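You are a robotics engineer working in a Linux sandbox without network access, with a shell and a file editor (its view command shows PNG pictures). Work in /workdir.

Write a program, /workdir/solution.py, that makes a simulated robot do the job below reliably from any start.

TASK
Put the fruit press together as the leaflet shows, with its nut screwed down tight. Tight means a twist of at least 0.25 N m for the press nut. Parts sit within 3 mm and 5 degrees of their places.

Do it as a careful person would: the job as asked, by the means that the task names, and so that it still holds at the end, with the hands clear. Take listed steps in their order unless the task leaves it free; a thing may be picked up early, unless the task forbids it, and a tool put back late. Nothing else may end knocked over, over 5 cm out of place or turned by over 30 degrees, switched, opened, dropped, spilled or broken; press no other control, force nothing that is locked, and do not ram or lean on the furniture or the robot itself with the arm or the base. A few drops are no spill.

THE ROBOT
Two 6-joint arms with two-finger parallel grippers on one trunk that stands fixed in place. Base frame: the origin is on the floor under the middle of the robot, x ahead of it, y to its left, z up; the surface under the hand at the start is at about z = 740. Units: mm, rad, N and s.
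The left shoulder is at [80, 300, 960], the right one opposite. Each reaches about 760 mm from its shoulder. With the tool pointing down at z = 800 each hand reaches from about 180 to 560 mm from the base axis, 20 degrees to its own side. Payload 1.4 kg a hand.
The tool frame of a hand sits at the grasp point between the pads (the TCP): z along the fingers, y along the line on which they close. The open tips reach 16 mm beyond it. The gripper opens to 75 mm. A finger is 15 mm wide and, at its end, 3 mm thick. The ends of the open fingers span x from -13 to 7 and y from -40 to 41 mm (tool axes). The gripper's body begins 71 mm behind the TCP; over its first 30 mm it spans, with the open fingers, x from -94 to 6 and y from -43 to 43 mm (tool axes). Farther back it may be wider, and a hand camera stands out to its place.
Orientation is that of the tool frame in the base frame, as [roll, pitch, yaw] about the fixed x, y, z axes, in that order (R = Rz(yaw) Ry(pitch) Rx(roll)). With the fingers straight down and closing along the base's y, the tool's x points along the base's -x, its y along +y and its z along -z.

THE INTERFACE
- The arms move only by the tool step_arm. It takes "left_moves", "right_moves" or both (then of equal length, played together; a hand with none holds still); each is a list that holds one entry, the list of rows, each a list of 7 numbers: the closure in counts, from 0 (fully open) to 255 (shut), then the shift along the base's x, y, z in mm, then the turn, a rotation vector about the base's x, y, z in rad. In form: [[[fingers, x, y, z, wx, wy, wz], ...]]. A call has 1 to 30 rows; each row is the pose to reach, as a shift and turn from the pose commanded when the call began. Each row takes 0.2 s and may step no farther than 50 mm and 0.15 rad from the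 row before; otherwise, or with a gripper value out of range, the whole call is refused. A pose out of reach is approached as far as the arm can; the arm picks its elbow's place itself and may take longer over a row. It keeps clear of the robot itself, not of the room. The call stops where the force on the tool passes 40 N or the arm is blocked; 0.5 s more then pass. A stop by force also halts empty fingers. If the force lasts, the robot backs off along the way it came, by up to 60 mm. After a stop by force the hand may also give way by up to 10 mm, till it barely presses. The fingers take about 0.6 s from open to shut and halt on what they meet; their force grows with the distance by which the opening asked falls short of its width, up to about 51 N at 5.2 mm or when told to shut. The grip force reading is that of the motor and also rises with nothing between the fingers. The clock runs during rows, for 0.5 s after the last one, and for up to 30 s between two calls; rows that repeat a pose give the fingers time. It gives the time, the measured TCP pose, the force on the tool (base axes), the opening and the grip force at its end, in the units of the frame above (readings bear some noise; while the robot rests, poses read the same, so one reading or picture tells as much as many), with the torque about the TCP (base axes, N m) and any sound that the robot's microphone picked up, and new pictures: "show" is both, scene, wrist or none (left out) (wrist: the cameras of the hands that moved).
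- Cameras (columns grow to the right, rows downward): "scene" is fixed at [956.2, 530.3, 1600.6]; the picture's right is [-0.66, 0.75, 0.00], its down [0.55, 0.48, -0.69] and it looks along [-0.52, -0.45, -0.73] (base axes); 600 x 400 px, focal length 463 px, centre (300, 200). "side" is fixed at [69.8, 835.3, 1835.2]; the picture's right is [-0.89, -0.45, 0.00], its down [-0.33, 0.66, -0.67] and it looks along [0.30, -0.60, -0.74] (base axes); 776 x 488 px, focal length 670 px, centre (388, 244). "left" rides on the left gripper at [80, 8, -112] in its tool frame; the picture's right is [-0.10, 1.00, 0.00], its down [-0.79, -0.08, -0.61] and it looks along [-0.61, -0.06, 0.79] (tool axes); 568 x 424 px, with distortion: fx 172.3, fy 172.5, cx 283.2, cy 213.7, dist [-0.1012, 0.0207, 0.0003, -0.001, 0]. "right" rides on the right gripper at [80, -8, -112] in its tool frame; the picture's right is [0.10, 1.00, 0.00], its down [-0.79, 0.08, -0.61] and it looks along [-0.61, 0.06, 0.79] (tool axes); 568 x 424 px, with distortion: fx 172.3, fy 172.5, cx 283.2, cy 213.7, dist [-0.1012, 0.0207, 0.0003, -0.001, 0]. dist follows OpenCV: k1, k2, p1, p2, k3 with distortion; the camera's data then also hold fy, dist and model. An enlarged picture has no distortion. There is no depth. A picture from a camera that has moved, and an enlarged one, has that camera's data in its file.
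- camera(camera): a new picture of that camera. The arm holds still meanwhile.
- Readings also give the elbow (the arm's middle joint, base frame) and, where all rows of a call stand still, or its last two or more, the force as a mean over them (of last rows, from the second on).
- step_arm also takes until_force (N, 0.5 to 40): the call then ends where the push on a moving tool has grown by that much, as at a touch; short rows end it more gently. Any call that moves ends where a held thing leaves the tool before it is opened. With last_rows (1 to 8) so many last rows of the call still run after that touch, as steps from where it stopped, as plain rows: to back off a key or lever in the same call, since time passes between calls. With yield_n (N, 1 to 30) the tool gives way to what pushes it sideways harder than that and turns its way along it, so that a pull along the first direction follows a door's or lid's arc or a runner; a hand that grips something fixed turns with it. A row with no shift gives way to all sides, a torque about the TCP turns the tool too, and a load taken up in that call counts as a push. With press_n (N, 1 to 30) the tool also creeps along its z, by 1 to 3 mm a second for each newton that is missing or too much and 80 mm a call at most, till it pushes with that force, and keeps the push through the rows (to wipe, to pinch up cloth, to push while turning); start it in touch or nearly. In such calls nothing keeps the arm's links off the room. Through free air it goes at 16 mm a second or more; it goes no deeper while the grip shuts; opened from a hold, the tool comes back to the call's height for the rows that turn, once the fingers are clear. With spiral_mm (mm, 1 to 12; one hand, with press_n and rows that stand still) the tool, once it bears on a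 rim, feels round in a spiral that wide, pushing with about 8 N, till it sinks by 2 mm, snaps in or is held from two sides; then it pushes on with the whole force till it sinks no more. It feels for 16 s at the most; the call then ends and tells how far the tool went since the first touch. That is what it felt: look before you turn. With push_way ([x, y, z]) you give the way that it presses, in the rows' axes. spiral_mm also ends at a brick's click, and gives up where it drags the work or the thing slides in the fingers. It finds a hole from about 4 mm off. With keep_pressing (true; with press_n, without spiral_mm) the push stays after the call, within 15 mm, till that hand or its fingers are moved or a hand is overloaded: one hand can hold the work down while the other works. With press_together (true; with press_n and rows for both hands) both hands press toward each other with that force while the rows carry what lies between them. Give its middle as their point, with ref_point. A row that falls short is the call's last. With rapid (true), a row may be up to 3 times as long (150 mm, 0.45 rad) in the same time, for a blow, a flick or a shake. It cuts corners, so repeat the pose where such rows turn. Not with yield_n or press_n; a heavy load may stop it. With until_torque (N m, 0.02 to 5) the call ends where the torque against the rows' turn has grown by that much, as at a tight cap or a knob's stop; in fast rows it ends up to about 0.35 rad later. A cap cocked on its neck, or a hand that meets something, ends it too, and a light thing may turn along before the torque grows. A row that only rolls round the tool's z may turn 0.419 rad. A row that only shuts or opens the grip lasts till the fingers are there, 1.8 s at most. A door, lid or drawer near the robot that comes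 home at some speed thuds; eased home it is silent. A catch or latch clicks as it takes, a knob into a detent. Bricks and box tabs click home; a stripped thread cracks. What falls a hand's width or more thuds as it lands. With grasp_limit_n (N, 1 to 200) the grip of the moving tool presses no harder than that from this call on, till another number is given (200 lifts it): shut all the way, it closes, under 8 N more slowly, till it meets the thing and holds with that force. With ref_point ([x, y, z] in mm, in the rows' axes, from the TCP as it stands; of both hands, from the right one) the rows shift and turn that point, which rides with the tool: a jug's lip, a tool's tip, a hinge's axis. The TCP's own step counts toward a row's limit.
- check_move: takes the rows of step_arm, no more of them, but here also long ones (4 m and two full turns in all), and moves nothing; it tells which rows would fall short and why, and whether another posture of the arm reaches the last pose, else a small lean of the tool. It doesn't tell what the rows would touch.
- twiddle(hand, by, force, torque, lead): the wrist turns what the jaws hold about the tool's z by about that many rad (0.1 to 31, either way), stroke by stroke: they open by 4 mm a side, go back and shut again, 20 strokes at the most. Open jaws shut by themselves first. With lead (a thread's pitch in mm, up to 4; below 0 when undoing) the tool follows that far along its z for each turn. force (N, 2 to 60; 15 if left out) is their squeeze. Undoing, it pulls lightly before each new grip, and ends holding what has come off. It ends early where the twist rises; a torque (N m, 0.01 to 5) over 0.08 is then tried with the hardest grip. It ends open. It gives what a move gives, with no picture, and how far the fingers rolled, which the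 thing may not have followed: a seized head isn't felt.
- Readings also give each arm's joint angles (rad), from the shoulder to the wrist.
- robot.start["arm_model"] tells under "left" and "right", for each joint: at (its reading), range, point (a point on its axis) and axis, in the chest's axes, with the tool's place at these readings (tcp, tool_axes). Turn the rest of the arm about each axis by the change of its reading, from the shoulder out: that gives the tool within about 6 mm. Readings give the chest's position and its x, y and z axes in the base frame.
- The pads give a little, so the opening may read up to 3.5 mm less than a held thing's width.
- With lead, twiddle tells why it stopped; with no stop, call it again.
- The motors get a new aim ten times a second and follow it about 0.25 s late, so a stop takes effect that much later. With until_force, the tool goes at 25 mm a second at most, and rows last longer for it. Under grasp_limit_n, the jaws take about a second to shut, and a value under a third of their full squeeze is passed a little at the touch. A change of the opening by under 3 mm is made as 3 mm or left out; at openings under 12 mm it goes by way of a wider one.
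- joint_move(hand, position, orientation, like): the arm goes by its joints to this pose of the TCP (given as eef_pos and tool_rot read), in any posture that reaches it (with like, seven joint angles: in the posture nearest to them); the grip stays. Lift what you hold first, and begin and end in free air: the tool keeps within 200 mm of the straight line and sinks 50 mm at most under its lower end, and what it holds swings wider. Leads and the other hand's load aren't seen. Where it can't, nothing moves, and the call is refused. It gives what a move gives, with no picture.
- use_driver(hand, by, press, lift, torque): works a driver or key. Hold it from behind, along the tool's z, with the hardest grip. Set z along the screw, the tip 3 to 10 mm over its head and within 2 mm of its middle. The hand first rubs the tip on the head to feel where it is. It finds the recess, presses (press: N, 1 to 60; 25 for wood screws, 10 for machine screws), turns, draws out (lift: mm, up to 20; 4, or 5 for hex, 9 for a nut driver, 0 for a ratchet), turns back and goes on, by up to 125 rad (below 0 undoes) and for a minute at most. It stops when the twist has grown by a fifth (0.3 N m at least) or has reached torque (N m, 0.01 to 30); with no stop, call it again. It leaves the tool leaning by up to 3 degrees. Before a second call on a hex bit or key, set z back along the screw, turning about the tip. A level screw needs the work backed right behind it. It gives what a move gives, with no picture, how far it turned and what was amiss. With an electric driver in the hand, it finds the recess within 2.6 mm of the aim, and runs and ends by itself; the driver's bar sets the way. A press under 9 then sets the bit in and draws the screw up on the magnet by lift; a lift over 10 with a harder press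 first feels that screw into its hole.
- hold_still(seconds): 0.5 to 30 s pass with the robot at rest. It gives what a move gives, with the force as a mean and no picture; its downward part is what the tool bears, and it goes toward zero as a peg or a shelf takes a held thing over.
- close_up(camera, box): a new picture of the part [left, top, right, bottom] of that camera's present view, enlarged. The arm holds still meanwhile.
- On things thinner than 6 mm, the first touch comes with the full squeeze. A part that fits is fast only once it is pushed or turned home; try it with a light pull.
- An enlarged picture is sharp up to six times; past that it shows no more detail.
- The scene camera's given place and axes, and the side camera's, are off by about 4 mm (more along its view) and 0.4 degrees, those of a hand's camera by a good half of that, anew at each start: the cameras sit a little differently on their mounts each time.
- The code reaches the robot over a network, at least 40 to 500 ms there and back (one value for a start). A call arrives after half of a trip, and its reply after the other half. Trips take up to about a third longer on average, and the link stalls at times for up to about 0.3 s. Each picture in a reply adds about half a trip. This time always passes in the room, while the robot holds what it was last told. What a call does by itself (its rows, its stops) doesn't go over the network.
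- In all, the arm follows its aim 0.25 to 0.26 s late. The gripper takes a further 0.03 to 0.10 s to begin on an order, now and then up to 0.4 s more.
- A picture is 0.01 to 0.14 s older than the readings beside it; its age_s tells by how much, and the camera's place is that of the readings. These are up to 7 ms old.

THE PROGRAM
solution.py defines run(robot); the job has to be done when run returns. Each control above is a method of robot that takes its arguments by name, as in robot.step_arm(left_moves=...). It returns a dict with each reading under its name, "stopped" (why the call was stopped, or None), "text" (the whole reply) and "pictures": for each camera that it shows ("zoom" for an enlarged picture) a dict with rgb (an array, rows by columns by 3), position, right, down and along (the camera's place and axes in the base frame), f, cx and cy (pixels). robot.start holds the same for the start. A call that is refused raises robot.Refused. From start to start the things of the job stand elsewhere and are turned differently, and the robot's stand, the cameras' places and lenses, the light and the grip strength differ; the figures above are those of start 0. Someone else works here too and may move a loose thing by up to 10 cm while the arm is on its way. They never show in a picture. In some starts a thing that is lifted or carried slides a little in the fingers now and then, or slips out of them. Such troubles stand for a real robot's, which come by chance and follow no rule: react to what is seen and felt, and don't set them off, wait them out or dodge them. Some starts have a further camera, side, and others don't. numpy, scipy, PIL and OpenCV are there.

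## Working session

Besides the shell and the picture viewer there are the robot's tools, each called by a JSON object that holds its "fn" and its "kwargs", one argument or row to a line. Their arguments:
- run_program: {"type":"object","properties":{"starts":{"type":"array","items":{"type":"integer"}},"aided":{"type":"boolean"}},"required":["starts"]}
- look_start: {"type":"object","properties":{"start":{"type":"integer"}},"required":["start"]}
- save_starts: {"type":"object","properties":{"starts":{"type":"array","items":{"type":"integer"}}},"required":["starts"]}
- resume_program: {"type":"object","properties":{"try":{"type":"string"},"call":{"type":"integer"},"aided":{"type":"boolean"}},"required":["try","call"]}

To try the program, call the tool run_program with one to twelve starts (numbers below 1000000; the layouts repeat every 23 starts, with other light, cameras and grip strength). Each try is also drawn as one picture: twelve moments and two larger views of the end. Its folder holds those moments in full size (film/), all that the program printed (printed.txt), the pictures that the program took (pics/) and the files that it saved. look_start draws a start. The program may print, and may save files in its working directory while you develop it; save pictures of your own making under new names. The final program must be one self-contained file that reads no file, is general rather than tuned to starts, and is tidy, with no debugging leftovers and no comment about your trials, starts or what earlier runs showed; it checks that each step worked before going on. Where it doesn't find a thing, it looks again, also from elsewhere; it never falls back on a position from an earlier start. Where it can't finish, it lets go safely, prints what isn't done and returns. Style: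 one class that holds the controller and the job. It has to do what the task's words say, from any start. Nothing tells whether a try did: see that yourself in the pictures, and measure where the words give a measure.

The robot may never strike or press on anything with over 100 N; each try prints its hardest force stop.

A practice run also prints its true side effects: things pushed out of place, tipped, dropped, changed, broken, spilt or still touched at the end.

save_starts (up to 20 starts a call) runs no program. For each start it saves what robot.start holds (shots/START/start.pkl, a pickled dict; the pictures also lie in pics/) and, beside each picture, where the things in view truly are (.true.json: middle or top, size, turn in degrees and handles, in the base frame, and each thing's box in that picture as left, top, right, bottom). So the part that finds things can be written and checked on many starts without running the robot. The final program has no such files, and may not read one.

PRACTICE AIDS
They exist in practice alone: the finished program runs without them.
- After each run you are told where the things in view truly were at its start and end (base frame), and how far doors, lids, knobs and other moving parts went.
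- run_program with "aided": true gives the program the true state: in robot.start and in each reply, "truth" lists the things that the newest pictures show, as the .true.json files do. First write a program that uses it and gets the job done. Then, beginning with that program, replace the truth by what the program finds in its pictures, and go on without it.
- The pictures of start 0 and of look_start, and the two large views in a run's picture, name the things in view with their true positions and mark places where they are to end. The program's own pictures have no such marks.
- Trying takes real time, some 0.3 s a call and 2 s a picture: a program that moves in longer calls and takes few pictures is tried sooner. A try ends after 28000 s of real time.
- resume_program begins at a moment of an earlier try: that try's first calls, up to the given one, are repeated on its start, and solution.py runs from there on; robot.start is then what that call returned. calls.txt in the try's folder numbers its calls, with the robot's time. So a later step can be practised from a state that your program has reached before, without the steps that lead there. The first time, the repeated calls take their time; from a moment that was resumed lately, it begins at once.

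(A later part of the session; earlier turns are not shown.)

```bash
cd /workdir; cat src/e_job.py
```

```text
# --------------------------------------------------------------------------------------------------------- job

HOVER, LIFT = 40.0, 30.0  # over a grip: where the hand looks from, and how far it lifts straight up
SET_DOWN, HAND_OVER = np.outer([25, 6], UP), np.zeros((1, 3))  # the approach to a spot on the bench, and in the air
TWIST = 750.0  # N mm, put on the nut: well over what counts as tight, as the joints' friction takes its share
GOOD = 2.6  # the merit of a grip that needs no better
FOUND, SURE = 0.42, 0.58  # the least support of a fit that is believed: where a thing is expected, and elsewhere


Thing = make_dataclass('Thing', ['part', 'pose', ('placed', bool, False), ('lost', bool, False),
                                 ('moved', bool, False), ('failures', tuple, ())], eq=False)


def is_fallen(thing):
    return (thing.pose @ thing.part.likes)[:, 2, 2].max() < 0.99


class PressAssembler:
    """Drives the arms and cameras, and puts the press together. A step that fails raises RuntimeError."""

    def __init__(self, robot):
        self.robot, self.troubles = robot, (RuntimeError, robot.Refused)
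        self.errors = np.r_[np.zeros(9), ARM_TYPICAL, ARM_TYPICAL]
        self.cov = np.diag(np.r_[30, 30, 0.1, [4] * 3, [0.005] * 3, ARM_SPREAD, ARM_SPREAD] ** 2)
        self.arms = {hand: SimpleNamespace(closure=0, bias=np.zeros(6), held=None, astray=True, axial=False)
                     for hand in SIDE}
        self.read(robot.start)
        self.lenses = {name: robot.start['pictures'][name] for name in ('scene', *SIDE)}
        self.mounts = {name: new_view(lens).camera for name, lens in self.lenses.items()}
        for hand, arm in self.arms.items():
            arm.aim = arm.read
            self.mounts[hand] = inv(arm.read) @ self.mounts[hand]
        self.things, self.base, self.bench, self.working = [], None, None, set()
        self.chance = np.random.default_rng(0)

    # ---- state

    def read(self, reply):
        for hand, arm in self.arms.items():
            arm.read = pose(reply[hand + '_eef_pos'], Rotation.from_euler('xyz', reply[hand + '_tool_rot']).as_matrix())
            arm.joints, arm.opening = inverse(hand, arm.read), reply[hand + '_opening']
            arm.force = np.array(reply[hand + '_ft_force'])

    def load(self, hand):
        held = self.arms[hand].held
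        return held.part.mass if held else 0.0

    def posture(self, hand, errors=None):
        """The true joint angles."""
        arm, errors = self.arms[hand], self.errors if errors is None else errors
        return true_joints(hand, arm.joints, inverse(hand, arm.aim), self.load(hand), errors[ARM[hand]])

    def tool(self, hand, errors=None):
        """Where the tool truly is."""
        errors = self.errors if errors is None else errors
        return forward(hand, self.posture(hand, errors), errors[ARM[hand]])

    def tool_for(self, hand, q):
        return forward(hand, q, self.errors[ARM[hand]])

    def posture_for(self, hand, T):
        return inverse(hand, np.asarray(T), self.errors[ARM[hand]])

    def room(self, hand, q):
        return room(q - self.errors[ARM[hand]][OFFSETS])

    def spare(self, hand, tools):
        """How far tool poses stay within the joints' ranges."""
        return self.room(hand, self.posture_for(hand, tools))

    def add(self, part, T):
        self.things.append(Thing(part, T))
        return self.things[-1]

    def move_held(self, *hands):
        for hand in hands:
            if self.arms[hand].held:
                self.arms[hand].held.pose = self.tool(hand) @ self.arms[hand].hold

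    def shapes(self, *but):
        return [(thing.part.shape, thing.pose) for thing in self.things if thing not in but and not thing.lost]

    def trunk(self):
        return TRUNK, pose(np.mean([self.errors[ARM[hand]][MOUNT] for hand in SIDE], 0) + BENCH_Z * UP)

    def obstacles(self, *but):
        return [(thing.part.solid, thing.pose) for thing in self.things if thing not in but] + [self.trunk()]

    def in_press(self, thing):
        skin = apply(inv(self.base.pose) @ thing.pose, thing.part.skin)
        return np.hypot(*skin.mean(0)[:2]) < 125 and skin[:, 2].min() > 30

    def slots(self, part):
        """Each place for a part in the stands: the stand, the pose, and the thing that is in it, if any."""
        for kind_of_stand, content, places in STANDS:
            for stand, place in product(self.things, places if content is part else ()):
                if stand.part is kind_of_stand:
                    T = stand.pose @ place
                    inside = [thing for thing in self.things if thing.part is part and not thing.lost
                              and np.linalg.norm(apart(part, thing.pose, T) * [1, 1, 2, 60, 60, 30]) < 15]
                    yield stand, T, (inside or [None])[0]

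    def contents(self, stand):
        """What a stand holds: each thing, and its place in the stand."""
        return {thing: inv(stand.pose) @ likeness(part, T, thing.pose)
                for _, part, _ in STANDS for other, T, thing in self.slots(part) if thing and other is stand}

    def with_contents(self, thing):
        """The kind of a thing; of a stand, with what it holds."""
        contents = self.contents(thing)
        return loaded(thing.part, next(iter(contents)).part, contents.values()) if contents else thing.part

    def relocate(self, thing, T):
        for content, place in self.contents(thing).items():
            content.pose = T @ (inv(thing.pose) @ content.pose if content.moved else place)
        thing.pose, thing.lost = T, False

    # ---- moving

    def play(self, hand, aims, **options):
        """Sends the arm through the aims. Gives the reason why it was stopped, if it was."""
        arm, before, stopped = self.arms[hand], self.arms[hand].read, None
        aims = [T for a, b in zip([arm.aim] + aims, aims) for T in between(a, b, 48, 0.145)]
        for first in range(0, len(aims), 30):
            rows = [[arm.closure, *offset(T, arm.aim).tolist()] for T in aims[first:first + 30]]
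            reply = self.robot.step_arm(**{hand + '_moves': [rows]}, **options)
            self.read(reply)
            stopped = reply['stopped'] or ('out of reach' if 'out of reach' in reply['text'] else None)
            arm.aim = arm.read if stopped else aims[first:first + 30][-1]
            if stopped:
                arm.astray = True
                break
        rest = np.arange(len(self.errors))[ARM[hand]][REST]
        kept = np.exp(-np.linalg.norm(arm.read[:3, 3] - before[:3, 3]) / 100)
        self.errors[rest] *= kept
        self.cov[rest] *= kept
        self.cov[:, rest] *= kept
        self.cov[rest, rest] += (1 - kept ** 2) * ARM_SPREAD[REST] ** 2
        self.move_held(hand)
        return stopped

    def follow(self, hand, postures, push=(0, 0, 0), free=True):
        """Leads the tool through true postures, one a row, making up for the arm's errors, its lag and its load.
        push: a force to be put on what the tool meets. free: the way is clear, so a miss tells of a bias."""
        arm, errors, load = self.arms[hand], self.errors[ARM[hand]], self.load(hand)
        last, travel, aims = self.posture(hand), 0, []
        for q in postures:
            last, travel, reading = q, 0.6 * travel + q - last, q - errors[OFFSETS]
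            reading += q - true_joints(hand, reading, reading, load, errors)
            point = apply(forward(hand, q), apply(arm.hold, arm.held.part.middle) if arm.held else PAD)
            give = joint_torques(hand, q, point, push - load * GRAVITY) / STIFFNESS
            aim = reading + LAG * travel / (np.abs(travel) + LAG_ONSET) + give + arm.bias
            aims.append(forward(hand, within_range(aim)))
        stopped = self.play(hand, aims)
        if arm.held and arm.opening < max(arm.width - 2.5, arm.width / 2):
            thing, arm.held = arm.held, None
            thing.pose, thing.lost = shifted(thing.pose, (BENCH_Z - thing.pose[2, 3]) * UP), True
            raise RuntimeError(f'the {thing.part.name} slipped out of the fingers')
        if stopped and (free or 'blocked' not in stopped):
            raise RuntimeError(f'the {hand} arm was stopped: {stopped}')
        if free:
            arm.bias = (arm.bias + 0.3 * (postures[-1] - self.posture(hand)).clip(-0.02, 0.02)).clip(-0.04, 0.04)

    def glide(self, hand, T, pace=10.0, **options):
        """Moves the tool straight to a pose, by pace mm a row."""
        self.follow(hand, self.posture_for(hand, between(self.tool(hand), T, pace, 0.05)), **options)

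    def servo(self, hand, T, point, tolerance):
        """Glides to a pose again and again, till a point in the tool's frame has got there. Tells whether it came near."""
        arm, bias = self.arms[hand], self.arms[hand].bias
        for _ in range(6):
            miss = np.linalg.norm((apply(self.tool(hand), point) - apply(T, point)) * [1, 1, 0.6])
            if miss < tolerance:
                break
            self.glide(hand, T)
        if miss > tolerance + 3:
            arm.bias = bias
        return miss <= tolerance + 3

    def set_fingers(self, hand, opening):
        """Notes the opening for the rows to come."""
        self.arms[hand].closure = int(np.clip(round(255 * (1 - opening / 75)), 0, 255))

    def move_fingers(self, hand, opening):
        self.set_fingers(hand, opening)
        self.play(hand, [self.arms[hand].aim] * 2)

    def hazard(self, hand, ways):
        """For straight ways in joint space (ways x steps x 6): their cost, and the clearance at each step."""
        arm = self.arms[hand]
        balls = gripper_balls(round(max(arm.opening, 75 * (1 - arm.closure / 255))))
        if arm.held:
            balls = np.vstack([balls, level(apply(arm.hold, arm.held.part.skin), 0.5)])
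        tools = self.tool_for(hand, ways)
        centres = placed_balls(tools.reshape(-1, 4, 4), balls)
        obstacles, other = self.obstacles(arm.held), OTHER[hand]
        if other in self.working:
            obstacles += arm_obstacles(other, self.posture(other), self.tool(other), self.arms[other].opening)
        clear = clearance(centres, balls[:, 3], obstacles).reshape(ways.shape[:2])
        cost = 1 + np.maximum(22 - clear, 0) ** 2 / 25 + 150 * np.maximum(2 - clear, 0)
        if self.base:
            zone = clearance(centres, balls[:, 3], [(LEAFLET_ZONE, self.base.pose)]).reshape(ways.shape[:2])
            cost += np.maximum(10 - zone, 0) / 4
        return cost.mean(1) * np.linalg.norm((ways[:, -1] - ways[:, 0]) * LEVERS, axis=1), clear

    def exits(self, hand, q):
        """The cheapest ways out of a posture into the open: (cost, posture) pairs."""
        sideways = [r * about(2, yaw)[:, 0] for r in (45, 100) for yaw in np.arange(8) * np.pi / 4]
        shifts = np.array([side + up * UP for side in [np.zeros(3)] + sideways for up in (0, 45)])
        ends = self.posture_for(hand, shifted(self.tool_for(hand, q), shifts))
        ends = np.vstack([ends - [0, back, 0, 0, 0, 0] for back in (0, 0.1, 0.2, 0.35)])[1:]
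        ends = ends[self.room(hand, ends) > 0.02]
        costs, clear = self.hazard(hand, np.linspace(q, ends, 9, axis=1))
        best = np.argsort(costs + 25 * (30 - clear[:, -1]))[:6]
        high = np.argsort(costs - 3 * forward(hand, ends)[:, 2, 3])[:4]
        return [(0.0, q)] + [(costs[i], ends[i]) for i in {*best, *high}]

    def route(self, hand, goal):
        """Postures, one a row, that lead to the goal well clear of everything, and slowly where it is tight."""
        start = self.posture(hand)

        def line(a, b):
            return np.linspace(a, b, int(np.linalg.norm((b - a) * LEVERS) / 12) + 2)

        options = []
        for (out, a), (back, b) in product(self.exits(hand, start), self.exits(hand, goal)):
            for middle in ([], [(a + b) / 2 - [0, 0.25, -0.1, 0, 0, 0]], [(a + b) / 2 - [0, 0.5, -0.4, 0, 0, 0]]):
                corners = np.array([a, *middle, b])
                if not middle or self.room(hand, middle[0]) > 0:
                    options.append((out + back + np.linalg.norm(np.diff(corners, axis=0) * LEVERS, axis=1).sum(),
                                    out + back, corners))
        least, best = np.inf, None
        for bound, cost, corners in sorted(options, key=lambda option: option[0])[:150]:
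            if bound > 0.9 * least:
                break
            cost += sum(self.hazard(hand, line(a, b)[None])[0][0] for a, b in zip(corners, corners[1:]))
            if cost < least:
                least, best = cost, [start, *corners, goal]
        way = np.vstack([line(a, b) for a, b in zip(best, best[1:])])
        steps = np.linalg.norm(np.diff(way, axis=0) * LEVERS, axis=1)
        gone = np.r_[0, np.cumsum(steps)]
        pace = np.minimum(1.6 * self.hazard(hand, way[None])[1][0], 12 + 0.5 * np.minimum(gone, gone[-1] - gone)).clip(8, 42)
        rows = np.r_[0, np.cumsum(steps / pace[1:])]
        return np.column_stack([np.interp(np.linspace(0, rows[-1], int(rows[-1]) + 2)[1:], rows, q) for q in way.T])

    def travel(self, hand, T):
        """Takes the tool to a pose, after parking the other arm unless that holds a thing out."""
        if OTHER[hand] in self.working and not self.arms[OTHER[hand]].held:
            self.park(OTHER[hand])
        self.working.add(hand)
        self.find_aim(hand)
        self.follow(hand, self.route(hand, self.posture_for(hand, T)))

    def find_aim(self, hand):
        """Sets the commanded pose anew where it isn't known, as at the start and after a stop."""
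        arm = self.arms[hand]
        for _ in range(3):
            if arm.astray:
                T = forward(hand, (arm.joints - [0, 0.02, 0, 0, 0, 0]).clip(JOINT_LOW + 0.03, JOINT_HIGH - 0.03))
                angles = Rotation.from_matrix(T[:3, :3]).as_euler('xyz')
                with suppress(self.robot.Refused):
                    reply = self.robot.joint_move(hand=hand, position=T[:3, 3].tolist(), orientation=angles.tolist())
                    self.read(reply)
                    arm.astray, arm.bias = bool(reply['stopped']), np.zeros(6)
                    arm.aim = arm.read if arm.astray else T

    def park(self, hand):
        """Folds an arm away to its side, where it hides the least from the scene camera."""
        eye = self.mounts['scene'][:3, 3]
        rays = unit(self.work_area(60) - eye)
        postures = [np.array([SIDE[hand] * turn, -0.05, 1.65, 1.4, 0, 0]) for turn in (0.9, 1.3, 1.7, 2.1)]
        hidden = [np.isfinite(cast(arm_shape(hand, q), eye, rays)[0]).mean() + 0.02 * abs(q[0]) for q in postures]
        self.find_aim(hand)
        self.follow(hand, self.route(hand, postures[np.argmin(hidden)]))
        self.working.discard(hand)

    # ---- seeing

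    def camera_pose(self, camera, errors):
        if camera == 'scene':
            return twist(self.mounts[camera], errors[SCENE])
        seat = errors[ARM[camera]][SEAT]
        return self.tool(camera, errors) @ self.mounts[camera] @ pose(seat[:3], rot(seat[3:]))

    def look(self, camera, points):
        """An enlarged view of the points."""
        lens, T = self.lenses[camera], self.camera_pose(camera, self.errors)
        size, P = np.array(lens['rgb'].shape[1::-1]), apply(inv(T), points)
        slant = P[:, :2] / np.maximum(P[:, 2], 0.5 * np.linalg.norm(P[:, :2], axis=1))[:, None]
        k1, k2 = lens.get('dist', (0, 0))[:2]
        off_axis = (slant ** 2).sum(1, keepdims=True)
        uv = ([lens['cx'], lens['cy']] + lens['f'] * slant * (1 + k1 * off_axis + k2 * off_axis ** 2)).clip(0, size)
        half = size / 2 * np.clip(((np.ptp(uv, axis=0) + 10) / size).max(), 1 / 6, 0.9)
        middle = ((uv.min(0) + uv.max(0)) / 2).clip(half, size - half)
        box = np.r_[middle - half, middle + half].tolist()
        view = new_view(self.robot.close_up(camera=camera, box=box)['pictures']['zoom'])
        view.name, view.camera, view.screens = camera, T, [self.trunk()]
        for hand, arm in self.arms.items():
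            view.screens.append((gripper_shape(round(arm.opening)), self.tool(hand)))
            if hand != camera:
                view.screens.append((arm_shape(hand, self.posture(hand)), np.eye(4)))
        return view

    def press_pose(self, errors):
        return standing(errors[0], errors[1], BENCH_Z, errors[2])

    def learn(self, view, shape, place, others):
        """Fits a landmark, whose pose place() gives, and corrects the errors by it, as a Kalman filter does."""
        taken = np.r_[PRESS, ARM.get(view.name, SCENE)]

        def seen(errors):
            return view.camera @ inv(self.camera_pose(view.name, errors)) @ place(errors)

        def slopes(errors):
            here, J = seen(errors), np.zeros((6, len(errors)))
            for i in taken:
                J[:, i] = offset(seen(errors + 1e-5 * (np.arange(len(errors)) == i)), here) / 1e-5
            return here, J, J @ self.cov @ J.T + doubt(0.15, 0.15, 0.0005, 0.0005)

        here, J, spread = slopes(self.errors)
        found = fit([view], shape, here, spread, others)
        if found.support < FOUND or found.count < 30:
            return False
        errors = self.errors
        for again in (False, True, True):
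            if again:
                here, J, spread = slopes(errors)
            errors = self.errors + self.cov @ J.T @ np.linalg.solve(spread, offset(found.pose, here) + J @ (errors - self.errors))
        gain = J @ self.cov
        self.cov = self.cov - gain.T @ found.information @ np.linalg.solve(np.eye(6) + spread @ found.information, gain)
        self.cov = (self.cov + self.cov.T) / 2
        change = self.press_pose(errors) @ inv(self.press_pose(self.errors))
        self.errors = errors
        for thing in self.things:
            thing.pose = change @ thing.pose
        self.move_held(*SIDE)
        view.camera = self.camera_pose(view.name, errors)
        return True

    def look_at_press(self, hand, points):
        """Views of the points from the hand and from the scene camera, each set right by the base in it."""
        base = apply(self.base.pose, BASE.skin)
        near = base[np.linalg.norm((base - points.mean(0))[:, :2], axis=1) < 85]
        views = []
        for camera, landmark in (('scene', base), (hand, near)):
            views.append(self.look(camera, np.vstack([points, landmark])))
            self.learn(views[-1], BASE.shape, self.press_pose, self.shapes(self.base))
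        for view in views:
            view.camera = self.camera_pose(view.name, self.errors)
        return views

    def work_area(self, step):
        """Places on the bench where things may be: around the press, or before the robot till that is found."""
        if self.base:
            return apply(self.base.pose, level(np.mgrid[-230:290:step, -480:480:step].reshape(2, -1).T, 0))
        return level(np.mgrid[300:720:step, -500:600:step].reshape(2, -1).T, BENCH_Z)

    def viewpoint(self, hand, target, distance, slant, swing):
        """A tool pose whose camera sees the target from about so far, so much off the vertical, and so far round."""
        bearing = bearing_of(hand, target)
        wishes = np.array(list(product(distance * np.array([1, 1.15, 1.3, 1.6, 2]), np.arange(0.2, 1.2, 0.1),
                                       swing * np.array([1, 0.7, 0.4, 0]))))
        far, slants, swings = wishes.T
        eyes = target - far[:, None] * tool_turn(bearing + swings, slants)[:, :, 2]
        R = tool_turn(bearing + swings, slants - 0.15)
        tools = pose(eyes - R @ self.mounts[hand][:3, 3], R)
        balls = gripper_balls(75)
        fine = (self.spare(hand, tools) > 0.12) & (tools[:, 2, 3] > BENCH_Z + 165)
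        fine &= clearance(placed_balls(tools, balls), balls[:, 3], self.obstacles()) > 25
        if not fine.any():
            raise RuntimeError(f'the {hand} hand finds no place to look from')
        misfit = np.abs((wishes - [distance, slant, swing]) / [150, 0.4, 0.6]).sum(1)
        return tools[np.argmin(np.where(fine, misfit, np.inf))]

    def nearest_hand(self, points):
        return min(SIDE, key=lambda hand: np.linalg.norm(points.mean(0) - SHOULDER[hand]))

    def find(self, part, sights, count=1):
        """Up to count poses at which a part stands on the bench. sights: pairs of views and places that they show."""
        fits = []
        for views, places in sights:
            places = places[clearance(places[:, None] + 6 * UP, np.zeros(1), self.obstacles()) > 3]
            for T in search(views, part, part.rests[0], places, 3 + 3 * count):
                each = [fit([view], part.shape, T, doubt(5, 2, 0.008, 0.1), self.shapes(), False) for view in views]
                counts = np.array([found.count for found in each])
                best = max(each, key=lambda found: found.support * np.sqrt(found.count))
                support = np.array([found.support for found in each]) @ counts / (counts.sum() + 10)
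                fits.append(((support + best.support) / 2, standing(*best.pose[:2, 3], BENCH_Z, yaw_of(best.pose))))
        poses = []
        for support, T in sorted(fits, key=lambda item: -item[0]):
            free = unhindered(part, T, self.obstacles() + [(part.solid, S) for S in poses])
            if support > SURE and free and all(np.linalg.norm(offset(T, S)[:3]) > 20 for S in poses):
                poses.append(T)
        return poses[:count]

    def view_from_above(self, hand, points, slant, swing):
        self.set_fingers(hand, 75)
        self.travel(hand, self.viewpoint(hand, points.mean(0), 250 + 0.3 * np.ptp(points, axis=0).max(), slant, swing))
        return self.look(hand, points)

    def find_base(self):
        for camera in ('scene', 'left', 'right'):
            area = self.work_area(8)
            view = self.look(camera, area) if camera == 'scene' else self.view_from_above(camera, area, 0.6, 0)
            for T in self.find(BASE, [([view], area)]):
                view = self.look(camera, apply(T, 1.3 * BASE.skin))
                found = max((fit([view], BASE.shape, S, doubt(4, 4, 0.02, 0.05), []) for S in T @ turned(30)),
                            key=lambda found: found.support)
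                self.errors[PRESS] = *found.pose[:2, 3], yaw_of(found.pose)
                if self.learn(view, BASE.shape, self.press_pose, []):
                    self.base = self.add(BASE, self.press_pose(self.errors))
                    return
        raise RuntimeError('the base is not to be found')

    def calibrate(self, hand):
        """Learns an arm's errors from views of the base from several sides, and of its own fingers."""
        self.set_fingers(hand, 40)
        learnt = 0
        for distance, slant, swing in ((330, 0.6, 0), (300, 0.5, 0.7), (280, 0.8, -0.7), (300, 0.4, -0.3), (350, 0.8, 0.3)):
            self.travel(hand, self.viewpoint(hand, apply(self.base.pose, 60 * UP), distance, slant, swing))
            view = self.look(hand, apply(self.base.pose, (1.1 if learnt else 1.4) * BASE.skin))
            learnt += self.learn(view, BASE.shape, self.press_pose, self.shapes(self.base))
            if learnt == 3:
                return
        raise RuntimeError(f'the {hand} camera does not make out the base')

    def learn_fingers(self, hand):
        fingers = gripper_shape(round(self.arms[hand].opening))
        view = self.look(hand, apply(self.tool(hand), fingers.marks[:, 0]))
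        view.screens = []
        self.learn(view, fingers, lambda errors: self.tool(hand, errors), self.shapes())
```

```bash
cd /workdir; sed -n 1,290p src/f_job.py
```

```text
    def survey(self):
        """Finds the stands and all loose parts, on either side of the press."""
        area = self.work_area(7)
        local = apply(inv(self.base.pose), area)
        sides = [local[:, 1] >= 0, local[:, 1] < 0]
        for hand in list(self.working):
            self.park(hand)
        sights = [([self.look('scene', np.vstack([area[side], area[side] + 100 * UP]))], area[side]) for side in sides]
        wanted = [[loaded(*STANDS[0], 2), 2], [BLOCK, 2], [PLATE, 2], [loaded(*STANDS[1], 2), 1], [NUT, 1], [COLLAR, 1],
                  [HOOP, 1]]
        for zone, slant, swing in ((local[:, 0] < 90, 0.3, 0), (local[:, 0] > -50, 0.6, 0), (local[:, 0] < 0, 0.3, 0.6),
                                   (local[:, 0] > -150, 0.5, -0.6)):
            for (views, places), side in zip(sights, sides):
                views.append(self.view_from_above(self.nearest_hand(places), area[side & zone], slant, swing))
                self.learn(views[-1], BASE.shape, self.press_pose, self.shapes(self.base))
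            for views, _ in sights:
                views[0].camera = self.camera_pose('scene', self.errors)
            for entry in wanted:
                part, count = entry
                for T in self.find(part, sights, count) if count else ():
                    entry[1] -= 1
                    for piece, place in getattr(part, 'pieces', [(part, np.eye(4))]):
                        self.add(piece, T @ place)
            if not any(count for _, count in wanted):
                self.bench = np.vstack([apply(thing.pose, thing.part.skin) for thing in self.things])
                return
        raise RuntimeError('not to be found: ' + ', '.join(part.name for part, count in wanted if count))

    def make_out(self, thing, views, places, guesses):
        """Seeks a thing in the views: at the guesses, resting on the bench, or tumbled. Tells whether it is found."""
        part, others = self.with_contents(thing), self.shapes(thing, *self.contents(thing))
        gauges = [colour_gauge(view, part, others) for view in views]

        def gauge(points):
            return np.mean([one(points) for one in gauges], 0)

        resting = [T for rest in part.rests for T in search(views, part, rest, places, 4)]
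        options = [(T, doubt(2.5, 1.5, 0.015, 0.05), 0.04) for T in [*guesses, *resting]]
        options += [(T, doubt(3, 3, 0.08, 0.08), 0) for T in search_tumbled(gauge, part, places, 8)]
        best = SURE
        for T, spread, bonus in options:
            found = fit(views, part.shape, T, spread, others)
            score = found.support * found.count / (found.count + 10) + 0.3 * gauge(apply(found.pose, part.core)) + bonus
            if score > best and unhindered(part, found.pose, others):
                best = score
                self.relocate(thing, found.pose)
        return not thing.lost

    def hunt(self, thing, place):
        """Looks for a thing that isn't where it should be: from several sides, and ever farther around."""
        area = self.work_area(5)
        distances = np.linalg.norm((area - apply(thing.pose, thing.part.middle))[:, :2], axis=1)
        for radius in (140, 280, 1000):
            places, views = area[distances < radius], []
            points = np.vstack([places, places + 100 * UP])
            for slant, swing in ((0.55, 0.8), (0.55, -0.8), (0.25, 0)):
                views.append(self.view_from_above(self.nearest_hand(places), points, slant, swing))
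                self.learn(views[-1], BASE.shape, self.press_pose, self.shapes(self.base))
                if swing <= 0:
                    views.append(self.look('scene', points))
                    if self.make_out(thing, views, places, [thing.pose, self.base.pose @ place]):
                        return
        raise RuntimeError(f'the {thing.part.name} is lost')

    # ---- planning

    def rate(self, part, poses, tools, openings, stops, obstacles, wanted):
        """For each hand and wanted grip on a part: its merit (0 where it won't do) in the best of the poses, and that
        pose. stops() gives the poses that the tool has to pass on its way to where it grips."""
        merit, wanted = np.zeros((len(poses), 2, len(tools))), np.broadcast_to(wanted, (2, len(tools)))
        for side, hand in enumerate(SIDE):
            for opening in np.unique(openings[wanted[side]]):
                where, grip = np.nonzero(np.tile(wanted[side] & (openings == opening), (len(poses), 1)))
                ways, balls = np.array(stops(poses[where] @ tools[grip], grip)), gripper_balls(opening)
                spare = self.spare(hand, ways).min(0)
                clear = np.where((spare > 0.03) & (np.abs(ways[0, :, 2, 1]) < 0.75), 5.0, -1.0)
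                for way in ways:
                    fine = clear > -0.5
                    least = clearance(placed_balls(way[fine], balls), balls[:, 3], obstacles, 5, bench=4)
                    clear[fine] = np.minimum(clear[fine], least)
                worth = 1.5 + np.minimum(spare / 0.2, 1) + 0.3 * clear - part.grips.costs[grip] / 2
                merit[where, side, grip] = np.maximum(worth, 0.1) * (clear > -0.5)
        return SimpleNamespace(merit=merit.max(0), poses=poses[merit.argmax(0)])

    def ways_to_take(self, thing, T, wanted=True, giver=()):
        """giver: the arm that holds the thing out, as obstacles."""
        grips, obstacles = thing.part.grips, self.obstacles(thing) + list(giver)
        if thing.failures and self.in_press(thing) and T is thing.pose:
            obstacles[0] = BASE.shape, self.base.pose
        return self.rate(thing.part, T @ thing.part.likes, grips.comes, grips.spans,
                         lambda tools, grip: [over(tools, height, grips.axial[grip] | bool(giver)) for height in (0, 20, HOVER)],
                         obstacles, wanted)

    def ways_to_leave(self, thing, poses, shifts, wanted=True):
        part = thing.part
        ways = self.rate(part, np.vstack([T @ turned(part.fits) for T in poses]), part.grips.holds,
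                         np.minimum(part.grips.widths + GAP_TO_LEAVE, 75),
                         lambda tools, _: [tools, *shifted(tools, shifts[:, None])], self.obstacles(thing), wanted)
        ways.shifts = shifts
        return ways

    def ways_to_place(self, thing, place):
        T = self.base.pose @ place
        return self.ways_to_leave(thing, [T], thing.part.approach @ T[:3, :3].T)

    def best_plan(self, thing, takes, leaves):
        """The best hand and grip that serve both to take a thing and to leave it. Grips that have failed count less."""
        grips = thing.part.grips
        merits = np.sqrt(takes.merit * leaves.merit) * [[1.03 if hand in self.working else 1] for hand in SIDE]
        for failed in thing.failures:
            merits[failed.side, grips.comes[:, :3, 2] @ failed.come[:3, 2] > 0.97] *= 0.85
        side, grip = np.unravel_index(merits.argmax(), merits.shape)
        return SimpleNamespace(thing=thing, side=side, hand=list(SIDE)[side], grip=grip, merit=merits.max(),
                               come=grips.comes[grip], start=takes.poses[side, grip], shifts=leaves.shifts,
                               end=inv(self.base.pose) @ leaves.poses[side, grip], final=False, nudge=False, onward=None)

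    def free_slots(self, thing):
        return [T for _, T, inside in self.slots(thing.part) if inside in (None, thing)]

    def bench_places(self, centre):
        outline = cv2.convexHull(self.bench[:, :2].astype(np.float32))
        return np.array([p for p in level(centre[:2] + np.mgrid[-315:316:35, -315:316:35].reshape(2, -1).T, BENCH_Z)
                         if cv2.pointPolygonTest(outline, tuple(p[:2]), True) > 25])

    def free_spots(self, thing, rests, most):
        """Poses in which a thing may rest on the bench for a while, in a mixed order that favours the near ones."""
        part, here = thing.part, apply(thing.pose, thing.part.middle)
        yaws = np.arange(0, 2 * np.pi / part.turns, np.pi / 6)
        poses = np.reshape([standing(*p, yaw) @ rest for p, yaw, rest in product(self.bench_places(here), yaws, rests)],
                           (-1, 4, 4))
        skins = placed_balls(poses, part.skin) + UP
        poses = poses[clearance(skins, np.zeros(len(part.skin)), self.obstacles(thing), bench=100) > 12]
        order = np.linalg.norm(poses[:, :2, 3] - here[:2], axis=1) * self.chance.uniform(0.2, 1, len(poses))
        return list(poses[np.argsort(order)[:most]])

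    def relay_spots(self, thing):
        """Where a thing may wait for the next grip: poses in the stands and on the bench, each with its approach."""
        part, slots = thing.part, self.free_slots(thing)
        rests = part.rests[1 if slots else 0:None if is_fallen(thing) else 1]
        return [(T, part.approach) for T in slots] + [(T, SET_DOWN) for T in self.free_spots(thing, rests, 300)]

    def air_spots(self, thing):
        """Poses in any attitude over the bench, off the press, where a thing may pass from hand to hand."""
        places = self.bench_places(np.array([400.0, 0.0]))
        places = places[np.linalg.norm(places - self.base.pose[:3, 3], axis=1) > 150]
        places = places[np.argsort(np.hypot(places[:, 0], 1.5 * places[:, 1]))[:20]] + 170 * UP
        R = Rotation.random(400, random_state=self.chance).as_matrix()
        return [(T, HAND_OVER) for T in pose(self.chance.choice(places, len(R)) - R @ thing.part.middle, R)]

    def relay(self, direct, takes, leaves, spots):
        """A plan that brings a thing to a spot where a hand can take it on from, if that beats the direct plan."""
        thing, grips = direct.thing, direct.thing.part.grips
        best, merit = direct, 1.15 * direct.merit
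        utmost = 2 * np.sqrt(min(takes.merit.max(), leaves.merit.max()))
        for count, (T, shifts) in enumerate(spots):
            if merit >= min(GOOD + 0.8 - count / 60, 0.88 * utmost) and (merit > 0 or utmost == 0):
                break
            first = self.best_plan(thing, takes, self.ways_to_leave(thing, [T], shifts, takes.merit > 0))
            if first.merit > merit:
                T, wanted, giver = self.base.pose @ first.end, leaves.merit > 0, ()
                if shifts is HAND_OVER:
                    tool = T @ grips.holds[first.grip]
                    giver = arm_obstacles(first.hand, self.posture_for(first.hand, tool), tool, grips.widths[first.grip] + 4)
                    wanted[first.side] = wanted[:, (grips.comes != grips.holds).any((1, 2))] = False
                onward = self.best_plan(thing, self.ways_to_take(thing, T, wanted, giver), leaves)
                if onward.merit > merit:
                    best, merit = first, min(first.merit, onward.merit)
                    best.merit, best.onward = merit, onward if giver else None
        return best

    def plan_for(self, thing, takes, place):
        """The next move that brings a thing to a place, or nearer to that; its merit is 0 if there is none."""
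        leaves = self.ways_to_place(thing, place)
        plan = self.best_plan(thing, takes, leaves)
        plan.final = True
        plan.nudge = thing.part.slides and self.sits(thing, place, 8)
        if plan.merit < GOOD and not plan.nudge:
            plan = self.relay(plan, takes, leaves, self.relay_spots(thing))
        if plan.merit < GOOD and is_fallen(thing):
            plan = self.relay(plan, takes, leaves, self.air_spots(thing))
            if plan.onward:
                plan.onward.final = True
        if plan.merit == 0 and is_fallen(thing):
            slots = self.free_slots(thing)
            upright = slots or self.free_spots(thing, thing.part.rests[:1], 12) or [thing.pose]
            leaves = self.ways_to_leave(thing, upright, thing.part.approach if slots else SET_DOWN)
            plan = self.best_plan(thing, takes, leaves)
            for spots in (self.air_spots, self.relay_spots):
                if plan.merit == 0:
                    plan = self.relay(plan, takes, leaves, spots(thing))
        return plan

    def choose(self, loose, places):
        """A plan to bring one of the loose things to the first of the places, such that the other places find things
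        too. A thing that has given trouble goes first."""
        takes = [self.ways_to_take(thing, thing.pose) for thing in loose]
        leaves = [self.ways_to_place(loose[0], place) for place in places]
        merits = np.array([[self.best_plan(*pair, leave).merit for pair in zip(loose, takes)] for leave in leaves])
        merits[0] = 2 * merits[0] + [20 * bool(thing.failures) for thing in loose]
        merits[0, linear_sum_assignment(merits, maximize=True)[1][0]] = np.inf
        for index in np.argsort(-merits[0])[:3]:
            plan = self.plan_for(loose[index], takes[index], places[0])
            if plan.merit > 0:
                return plan
        loose[merits[0].argmax()].lost = True
        raise RuntimeError(f'no hand can bring the {loose[0].part.name} to its place')

    # ---- handling

    def locate(self, hand, thing):
        """Measures where a thing is, from over it. A stand that holds it is easier to make out, and comes first."""
        skin, spread = apply(thing.pose, thing.part.skin), doubt(4, 1.5, 0.03 if thing.failures else 0.01, 0.06)
        if self.arms[OTHER[hand]].held:
            spread = doubt(4, 4, 0.05, 0.05)
        if self.in_press(thing):
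            views, spread = self.look_at_press(hand, skin), doubt(2, 2, 0.03, 0.04)
        else:
            views = [self.look(hand, np.vstack([skin + shift for shift in 14 * np.vstack([np.eye(3), -np.eye(3)])]))]
        needed = FOUND
        for stand in [stand for stand, _, inside in self.slots(thing.part) if inside is thing]:
            found = fit(views, self.with_contents(stand).shape, stand.pose, doubt(4, 1.5, 0.005, 0.03),
                        self.shapes(stand, *self.contents(stand)))
            if found.support < 0.85 * FOUND:
                stand.lost = True
                raise RuntimeError(f'the {stand.part.name} is not where it was')
            self.relocate(stand, found.pose)
            spread, needed = (doubt(1.5, 0.3, 0.015, 0.03), 0.25) if thing.moved else (doubt(0.3, 0.3, 0.004, 0.01), 0)
        found = fit(views, thing.part.shape, thing.pose, spread, self.shapes(thing))
        if found.support < needed and found.count > 15:
            thing.lost = True
            raise RuntimeError(f'the {thing.part.name} is not where it was')
        thing.pose = found.pose

    def take(self, plan):
        """Grips a thing. Takes it over if the other hand holds it out; else lifts it, unless it is only to be nudged."""
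        hand, thing, arm, grips = plan.hand, plan.thing, self.arms[plan.hand], plan.thing.part.grips
        shallow, offered = pose((thing.part.drop + 1.5) * plan.nudge * UP), self.arms[OTHER[hand]].held is thing
        thing.pose, arm.axial = likeness(thing.part, thing.pose, plan.start), grips.axial[plan.grip] or offered
        self.set_fingers(hand, grips.spans[plan.grip])
        self.travel(hand, over(thing.pose @ plan.come, HOVER, arm.axial))
        self.locate(hand, thing)
        T = thing.pose @ shallow @ plan.come
        self.servo(hand, over(T, HOVER - 8, arm.axial), PAD, 3)
        self.glide(hand, over(T, 3, arm.axial))
        thing.lost = thing.moved = True
        if not self.servo(hand, T, PAD, 1.5):
            raise RuntimeError(f'the fingers do not get around the {thing.part.name}')
        if apply(T, FINGERTIP)[:, 2].min() < BENCH_Z + 4 and thing.part is STRAINER:
            self.glide(hand, shifted(T, -4 * UP), free=False)
        self.move_fingers(hand, 0)
        width = grips.widths[plan.grip]
        if not max(width - 4.5, 1) < arm.opening < width + 3:
            raise RuntimeError(f'the fingers missed the {thing.part.name}')
        # Closing centres the part and squares it to the pads; the rest of the tool's miss stays in the hold.
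        miss = offset(inv(T @ pose(PAD)) @ self.tool(hand) @ pose(PAD), np.eye(4)) * [1, 0, 1, 0, 1, 0]
        arm.hold = pose(PAD) @ inv(twist(np.eye(4), miss)) @ inv(shallow @ grips.holds[plan.grip] @ pose(PAD))
        arm.held, arm.first_hold, arm.width, arm.plan, thing.lost = thing, arm.hold, arm.opening, plan, False
        if offered:
            self.leave(OTHER[hand], axial=True)
            self.park(OTHER[hand])
        elif not plan.nudge:
            skins = apply(thing.pose, thing.part.skin) + np.arange(2, LIFT + 1, 2)[:, None, None] * UP
            headroom = clearance(skins, np.zeros(skins.shape[1]), [(BASE.solid, self.base.pose)])
            tight = headroom < np.minimum(headroom[0] - 1, 1.9)
            rise = max(2 * tight.argmax() - 3, 4) if tight.any() and not self.in_press(thing) else LIFT
            self.glide(hand, over(self.tool(hand), rise, arm.axial), 8)
        arm.axial = False

    def examine_hold(self, hand, wary):
        """Measures how the held thing lies in the fingers. If wary, it believes only in a slide that is plain to see."""
        arm, thing = self.arms[hand], self.arms[hand].held
        points = apply(thing.pose, thing.part.skin)
        views = self.look_at_press(hand, points) if self.in_press(thing) else [self.look(hand, points)]
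        T, lever = self.tool(hand), np.eye(6)
        lever[:3, 3:] = np.cross(arm.first_hold[:3, 3] - PAD, np.eye(3))
        arm.hold, best = arm.first_hold, FOUND
        for slide, swing in (thing.part.give, (3.5, 0.07), (8, 0.2)):
            spread = np.kron(np.eye(2), T[:3, :3]) @ lever * [slide, 0.5, slide, 0.008, swing, 0.015]
            found = fit(views, thing.part.shape, T @ arm.first_hold, spread @ spread.T, self.shapes(thing))
            if found.support > best:
                arm.hold = inv(T) @ found.pose
            best = max(best, found.support + (0.1 if wary else 0.02), SURE * wary)
        self.move_held(hand)

    def jiggle(self, hand, T, radius, force):
        """Presses down and feels round in a spiral, out to that radius and back."""
        turns = np.arange(0, 3 + radius / 2, 1 / 7)[1:]
        radii = radius * np.minimum(turns / (turns[-1] - 0.5), 2 * (turns[-1] - turns))
        circle = about(2, 2 * np.pi * turns)[..., 0] * radii[:, None]
        self.follow(hand, self.posture_for(hand, shifted(T, circle)), push=-force * UP, free=False)
```

```bash
cd /workdir; sed -n 290,545p src/f_job.py
```

```text
        self.follow(hand, self.posture_for(hand, shifted(T, circle)), push=-force * UP, free=False)

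    def lower(self, hand, target, height):
        """Lowers the held thing from that height into its guides. Tells whether it went home."""
        arm, searches = self.arms[hand], [(3, 3), (6.5, 3), (4, 7)]
        T = target @ inv(arm.hold)

        def miss():
            return (arm.held.pose - target)[:3, 3]

        home = max(0.25 * height, 3)
        for stage in [height - 11, -3] if height > 15 else [-3]:
            self.glide(hand, shifted(T, stage * UP), 5, free=False)
            while miss()[2] > max(stage + 3, home) and searches:
                self.jiggle(hand, shifted(T, (miss()[2] - 2) * UP), *searches.pop(0))
        return miss()[2] < home + 1 and np.hypot(*miss()[:2]) < 9

    def leave(self, hand, axial=False):
        """Eases the arm, opens the fingers and draws them up, or back along their length."""
        arm = self.arms[hand]
        self.follow(hand, [self.posture(hand)], free=False)
        arm.held, arm.axial = None, axial
        self.move_fingers(hand, max(arm.opening + GAP_TO_LEAVE + 2, 13))
        self.glide(hand, over(self.tool(hand), HOVER if axial else LIFT, axial))
        arm.axial = False

    def put(self, plan):
        """Brings the held thing to the plan's end and leaves it there."""
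        hand, arm, thing = plan.hand, self.arms[plan.hand], plan.thing
        drop = thing.part.drop * (plan.final and not plan.nudge)

        def end(shift):
            return shifted(self.base.pose @ plan.end, shift)

        def servo(shift, tolerance):
            self.servo(hand, end(shift) @ inv(arm.hold), arm.hold[:3, 3], tolerance)

        if not plan.nudge:
            self.travel(hand, end(plan.shifts[0]) @ inv(arm.hold))
            for wary in (True, False, True):
                self.examine_hold(hand, wary)
                servo(plan.shifts[-1] + 4 * UP, 2.5)
                servo(plan.shifts[-1], 1.0)
                if plan.shifts is SET_DOWN:
                    self.glide(hand, end(-4 * UP) @ inv(arm.hold), 5, free=False)
                    break
                if self.lower(hand, end(drop * UP), plan.shifts[-1][2] - drop):
                    break
                self.glide(hand, end(plan.shifts[-1] + 8 * UP) @ inv(arm.hold), free=False)
            else:
                raise RuntimeError(f'the {thing.part.name} does not go into its place')
        if plan.final and thing.part.slides:
            servo(max(thing.pose[2, 3] - end(0 * UP)[2, 3], drop) * UP, 1.2)
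        thing.lost = True
        self.leave(hand)
        thing.pose = end(0 * UP)
        if plan.final:
            views = self.look_at_press(hand, apply(thing.pose, thing.part.skin))
            found = fit(views, thing.part.shape, end(0 * UP), doubt(2, 1.5, 0.02, 0.03), self.shapes(thing))
            thing.pose, thing.lost = found.pose, found.support < 0.5
        else:
            thing.lost = False

    def carry_out(self, plan):
        self.take(plan)
        if plan.onward:
            self.travel(plan.hand, self.base.pose @ plan.end @ inv(self.arms[plan.hand].hold))
            self.take(plan.onward)
        self.put(plan.onward or plan)

    def sits(self, thing, place, play):
        """Whether a thing is in a place, give or take that play in the plane. The nut may be on its way down."""
        miss = apart(thing.part, thing.pose, self.base.pose @ place)
        turn = np.linalg.norm(miss[3:] if thing.part.fits < 10 else tilt_of(thing.pose))
        lowest = NUT_SEAT - place[2, 3] - 3 if thing.part is NUT else -3
        return np.hypot(*miss[:2]) < play and lowest < miss[2] < 3 + (thing.part is NUT) and turn < 0.05 + play / 100

    def unload(self, failed):
        """Sets down what a hand still holds after its plan has failed: in a stand, or else on the bench."""
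        thing, part, slots = failed.thing, failed.thing.part, self.free_slots(failed.thing)
        wanted = np.zeros((2, len(part.grips.costs)), bool)
        wanted[failed.side, failed.grip] = True
        options = [(self.free_spots(thing, [rest], 100), SET_DOWN) for rest in part.rests[::-1 if slots else 1]]
        for poses, shifts in [(slots if failed.final else [], part.approach)] + options:
            ways = poses and self.ways_to_leave(thing, poses, shifts, wanted)
            if ways and ways.merit.any():
                self.arms[failed.hand].plan = self.best_plan(thing, ways, ways)
                return self.put(self.arms[failed.hand].plan)
        raise RuntimeError(f'there is no room to set the {part.name} down')

    def free_hands(self):
        """Draws the working hands out of their trouble, and empties them."""
        for hand in sorted(self.working, key=lambda hand: bool(self.arms[hand].held)):
            arm = self.arms[hand]
            if not arm.held:
                self.move_fingers(hand, arm.opening + GAP_TO_LEAVE + 2)
            arm.bias = np.zeros(6)
            self.find_aim(hand)
            self.glide(hand, over(self.tool(hand), 10 if arm.held else LIFT, arm.axial), free=False)
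            if arm.held:
                self.unload(arm.plan)

    # ---- screwing the nut down

    def crank_poses(self, hand, nut, lean, angles, rise=0.0):
        """The tool with its fingertips at the nut's bar, by those angles round from the side that faces away from it."""
        centre = np.r_[self.base.pose[:2, 3], nut.pose[2, 3] + BAR_HEIGHT - 8 + rise]
        bearing = bearing_of(hand, centre)
        R = tool_turn(bearing + 0.35 * (np.minimum(angles, np.pi) - np.pi / 2), lean)
        return pose(centre + CRANK_RADIUS * about(2, bearing + angles)[..., 0] - R @ TIP, R)

    def crank_angle(self, hand):
        centre = self.base.pose[:3, 3]
        way = apply(self.tool(hand), TIP) - centre
        return (np.arctan2(way[1], way[0]) - bearing_of(hand, centre) + 0.8) % (2 * np.pi) - 0.8

    def choose_crank(self, nut):
        """The hand and the lean that serve best to push the bar round."""
        balls, obstacles = gripper_balls(0), self.obstacles(nut) + [(drum(17, 0, 41), nut.pose)]

        def merit(option):
            tools = np.vstack([self.crank_poses(option[0], nut, option[1], np.linspace(0.35, 4.5, 15), rise) for rise in (-4, 30)])
            spare = self.spare(option[0], tools).min()
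            clear = clearance(placed_balls(tools, balls), balls[:, 3], obstacles).min()
            return min(spare / 0.2, 1) + min(clear / 5, 1) - 0.5 * option[1]

        return max(product(SIDE, np.arange(0.6, 1.25, 0.05)), key=merit)

    def strain(self, hand, nut, lean):
        """Leans the fingertips on the bar harder and harder. Tells whether it stands the full twist."""
        for share in (0.5, 0.8, 1, 1):
            angle = self.crank_angle(hand)
            way = about(2, bearing_of(hand, self.base.pose[:3, 3]) + angle - np.pi / 2)[:, 0]
            self.follow(hand, self.posture_for(hand, self.crank_poses(hand, nut, lean, np.full(2, angle))),
                        push=share * TWIST / CRANK_RADIUS * way, free=False)
            if angle - self.crank_angle(hand) > 0.3:
                return False
        return angle - self.crank_angle(hand) < 0.06 and -self.arms[hand].force @ way * CRANK_RADIUS > TWIST / 2

    def crank(self, hand, nut, lean):
        """Pushes the bar on by about half a turn. Tells whether the nut has become tight."""
        def sweep(angles, rise=0.0):
            return self.posture_for(hand, self.crank_poses(hand, nut, lean, angles, rise))

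        angle = (yaw_of(nut.pose) - bearing_of(hand, nut.pose[:3, 3]) - 0.8) % np.pi + 1.4
        self.travel(hand, self.crank_poses(hand, nut, lean, angle, 32))
        self.glide(hand, self.crank_poses(hand, nut, lean, angle))
        step = 0.7 if nut.pose[2, 3] < BENCH_Z + NUT_SEAT + 3 else 2.0
        tight = False
        while angle > 0.4 and not tight:
            start, angle = angle, max(angle - step, 0.35)
            self.follow(hand, sweep(np.linspace(start, angle, int((start - angle) / 0.25) + 2)[1:]), free=False)
            if self.crank_angle(hand) > angle + 0.3:
                tight = self.strain(hand, nut, lean)
                angle = self.crank_angle(hand)
        angle = self.crank_angle(hand) + 0.15
        self.follow(hand, [sweep(angle)] * 2 + [sweep(angle, rise) for rise in (11, 22, 32)], free=False)
        return tight

    def look_at_nut(self, hand, nut):
        """Measures the height of the nut on the spindle and the turn of its bar."""
        centre = np.r_[self.base.pose[:2, 3], nut.pose[2, 3]]
        views = self.look_at_press(hand, centre + drum(62, -5, 45).corners[0])
        others = self.shapes(nut)
        seen = [[(view, thinned(visible_edges(view, NUT.shape, T, others), 150)) for view in views]
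                for T in pose(centre) @ turned(48)[:24]]
        turn = np.argmax([sum(agreement(view, e, e.uv[None], 4)[0] for view, e in both if len(e.uv)) for both in seen])
        found = fit(views, NUT.shape, standing(*centre, turn * np.pi / 24), doubt(1, 2, 0.02, 0.1), others)
        nut.pose = found.pose
        if found.support < FOUND or np.linalg.norm(nut.pose[:2, 3] - centre[:2]) > 4 or tilt_of(nut.pose) > 0.12:
            nut.lost = True
            raise RuntimeError('the nut is not on the spindle')

    def tighten(self, nut):
        """Cranks the nut down till it has twice stood the full twist."""
        hand, lean = self.choose_crank(nut)
        self.travel(hand, self.crank_poses(hand, nut, lean, np.pi / 2, 45))
        self.move_fingers(hand, 0)
        self.look_at_nut(hand, nut)
        proofs = 0
        for _ in range(24):
            proofs = proofs + 1 if self.crank(hand, nut, lean) else 0
            self.look_at_nut(hand, nut)
            if proofs >= 2 and nut.pose[2, 3] < BENCH_Z + NUT_SEAT + 3:
                return
        raise RuntimeError('the nut does not come tight')

    # ---- the job

    def prepare(self):
        for hand in SIDE:
            self.find_aim(hand)
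            self.follow(hand, np.linspace(self.posture(hand), self.posture(hand) - [0, 0.25, 0, 0, 0, 0], 5)[1:])
            self.park(hand)
        self.find_base()
        for hand in SIDE:
            self.calibrate(hand)
            self.learn_fingers(hand)
        self.survey()

    def do_step(self, number):
        """Brings a part to its place in that step of the leaflet, and sees that it sits there."""
        part, place = STEPS[number]
        loose = [thing for thing in self.things if thing.part is part and not thing.placed]
        troubles, troubled = 0, False
        for attempt in range(16):
            plan = None
            try:
                if troubled:
                    self.free_hands()
                troubled = False
                for thing in self.things:
                    if thing.lost:
                        self.hunt(thing, place)
                for thing in loose:
                    if self.sits(thing, place, min(2.2 + 0.2 * attempt, 3)):
                        if part is NUT:
                            self.tighten(thing)
                        thing.placed = True
                        return
                plan = self.choose(loose, [place for other, place in STEPS[number:] if other is part])
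                self.carry_out(plan)
            except self.troubles as trouble:
                troubles, troubled = troubles + 1, True
                if troubles > 6:
                    raise
                print(f'{trouble}; trying again')
            if plan and (troubled or plan.final):
                plan.thing.failures += (plan,)
        raise RuntimeError(f'the {part.name} does not stay in its place')

    def assemble(self):
        """Does the job as far as it can, tells what is left undone, and clears the hands away."""
        done = 0
        try:
            self.prepare()
            while done < len(STEPS):
                self.do_step(done)
                done += 1
            print('the press is put together and its nut is tight')
        except self.troubles as trouble:
            print(f'{trouble}. Not done: ' + ', '.join(dict.fromkeys(part.name for part, _ in STEPS[done:])))
        for _ in range(3):
            with suppress(*self.troubles):
                if done < len(STEPS):
                    self.free_hands()
                for hand in list(self.working):
                    self.park(hand)
                return


def run(robot):
    PressAssembler(robot).assemble()
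```

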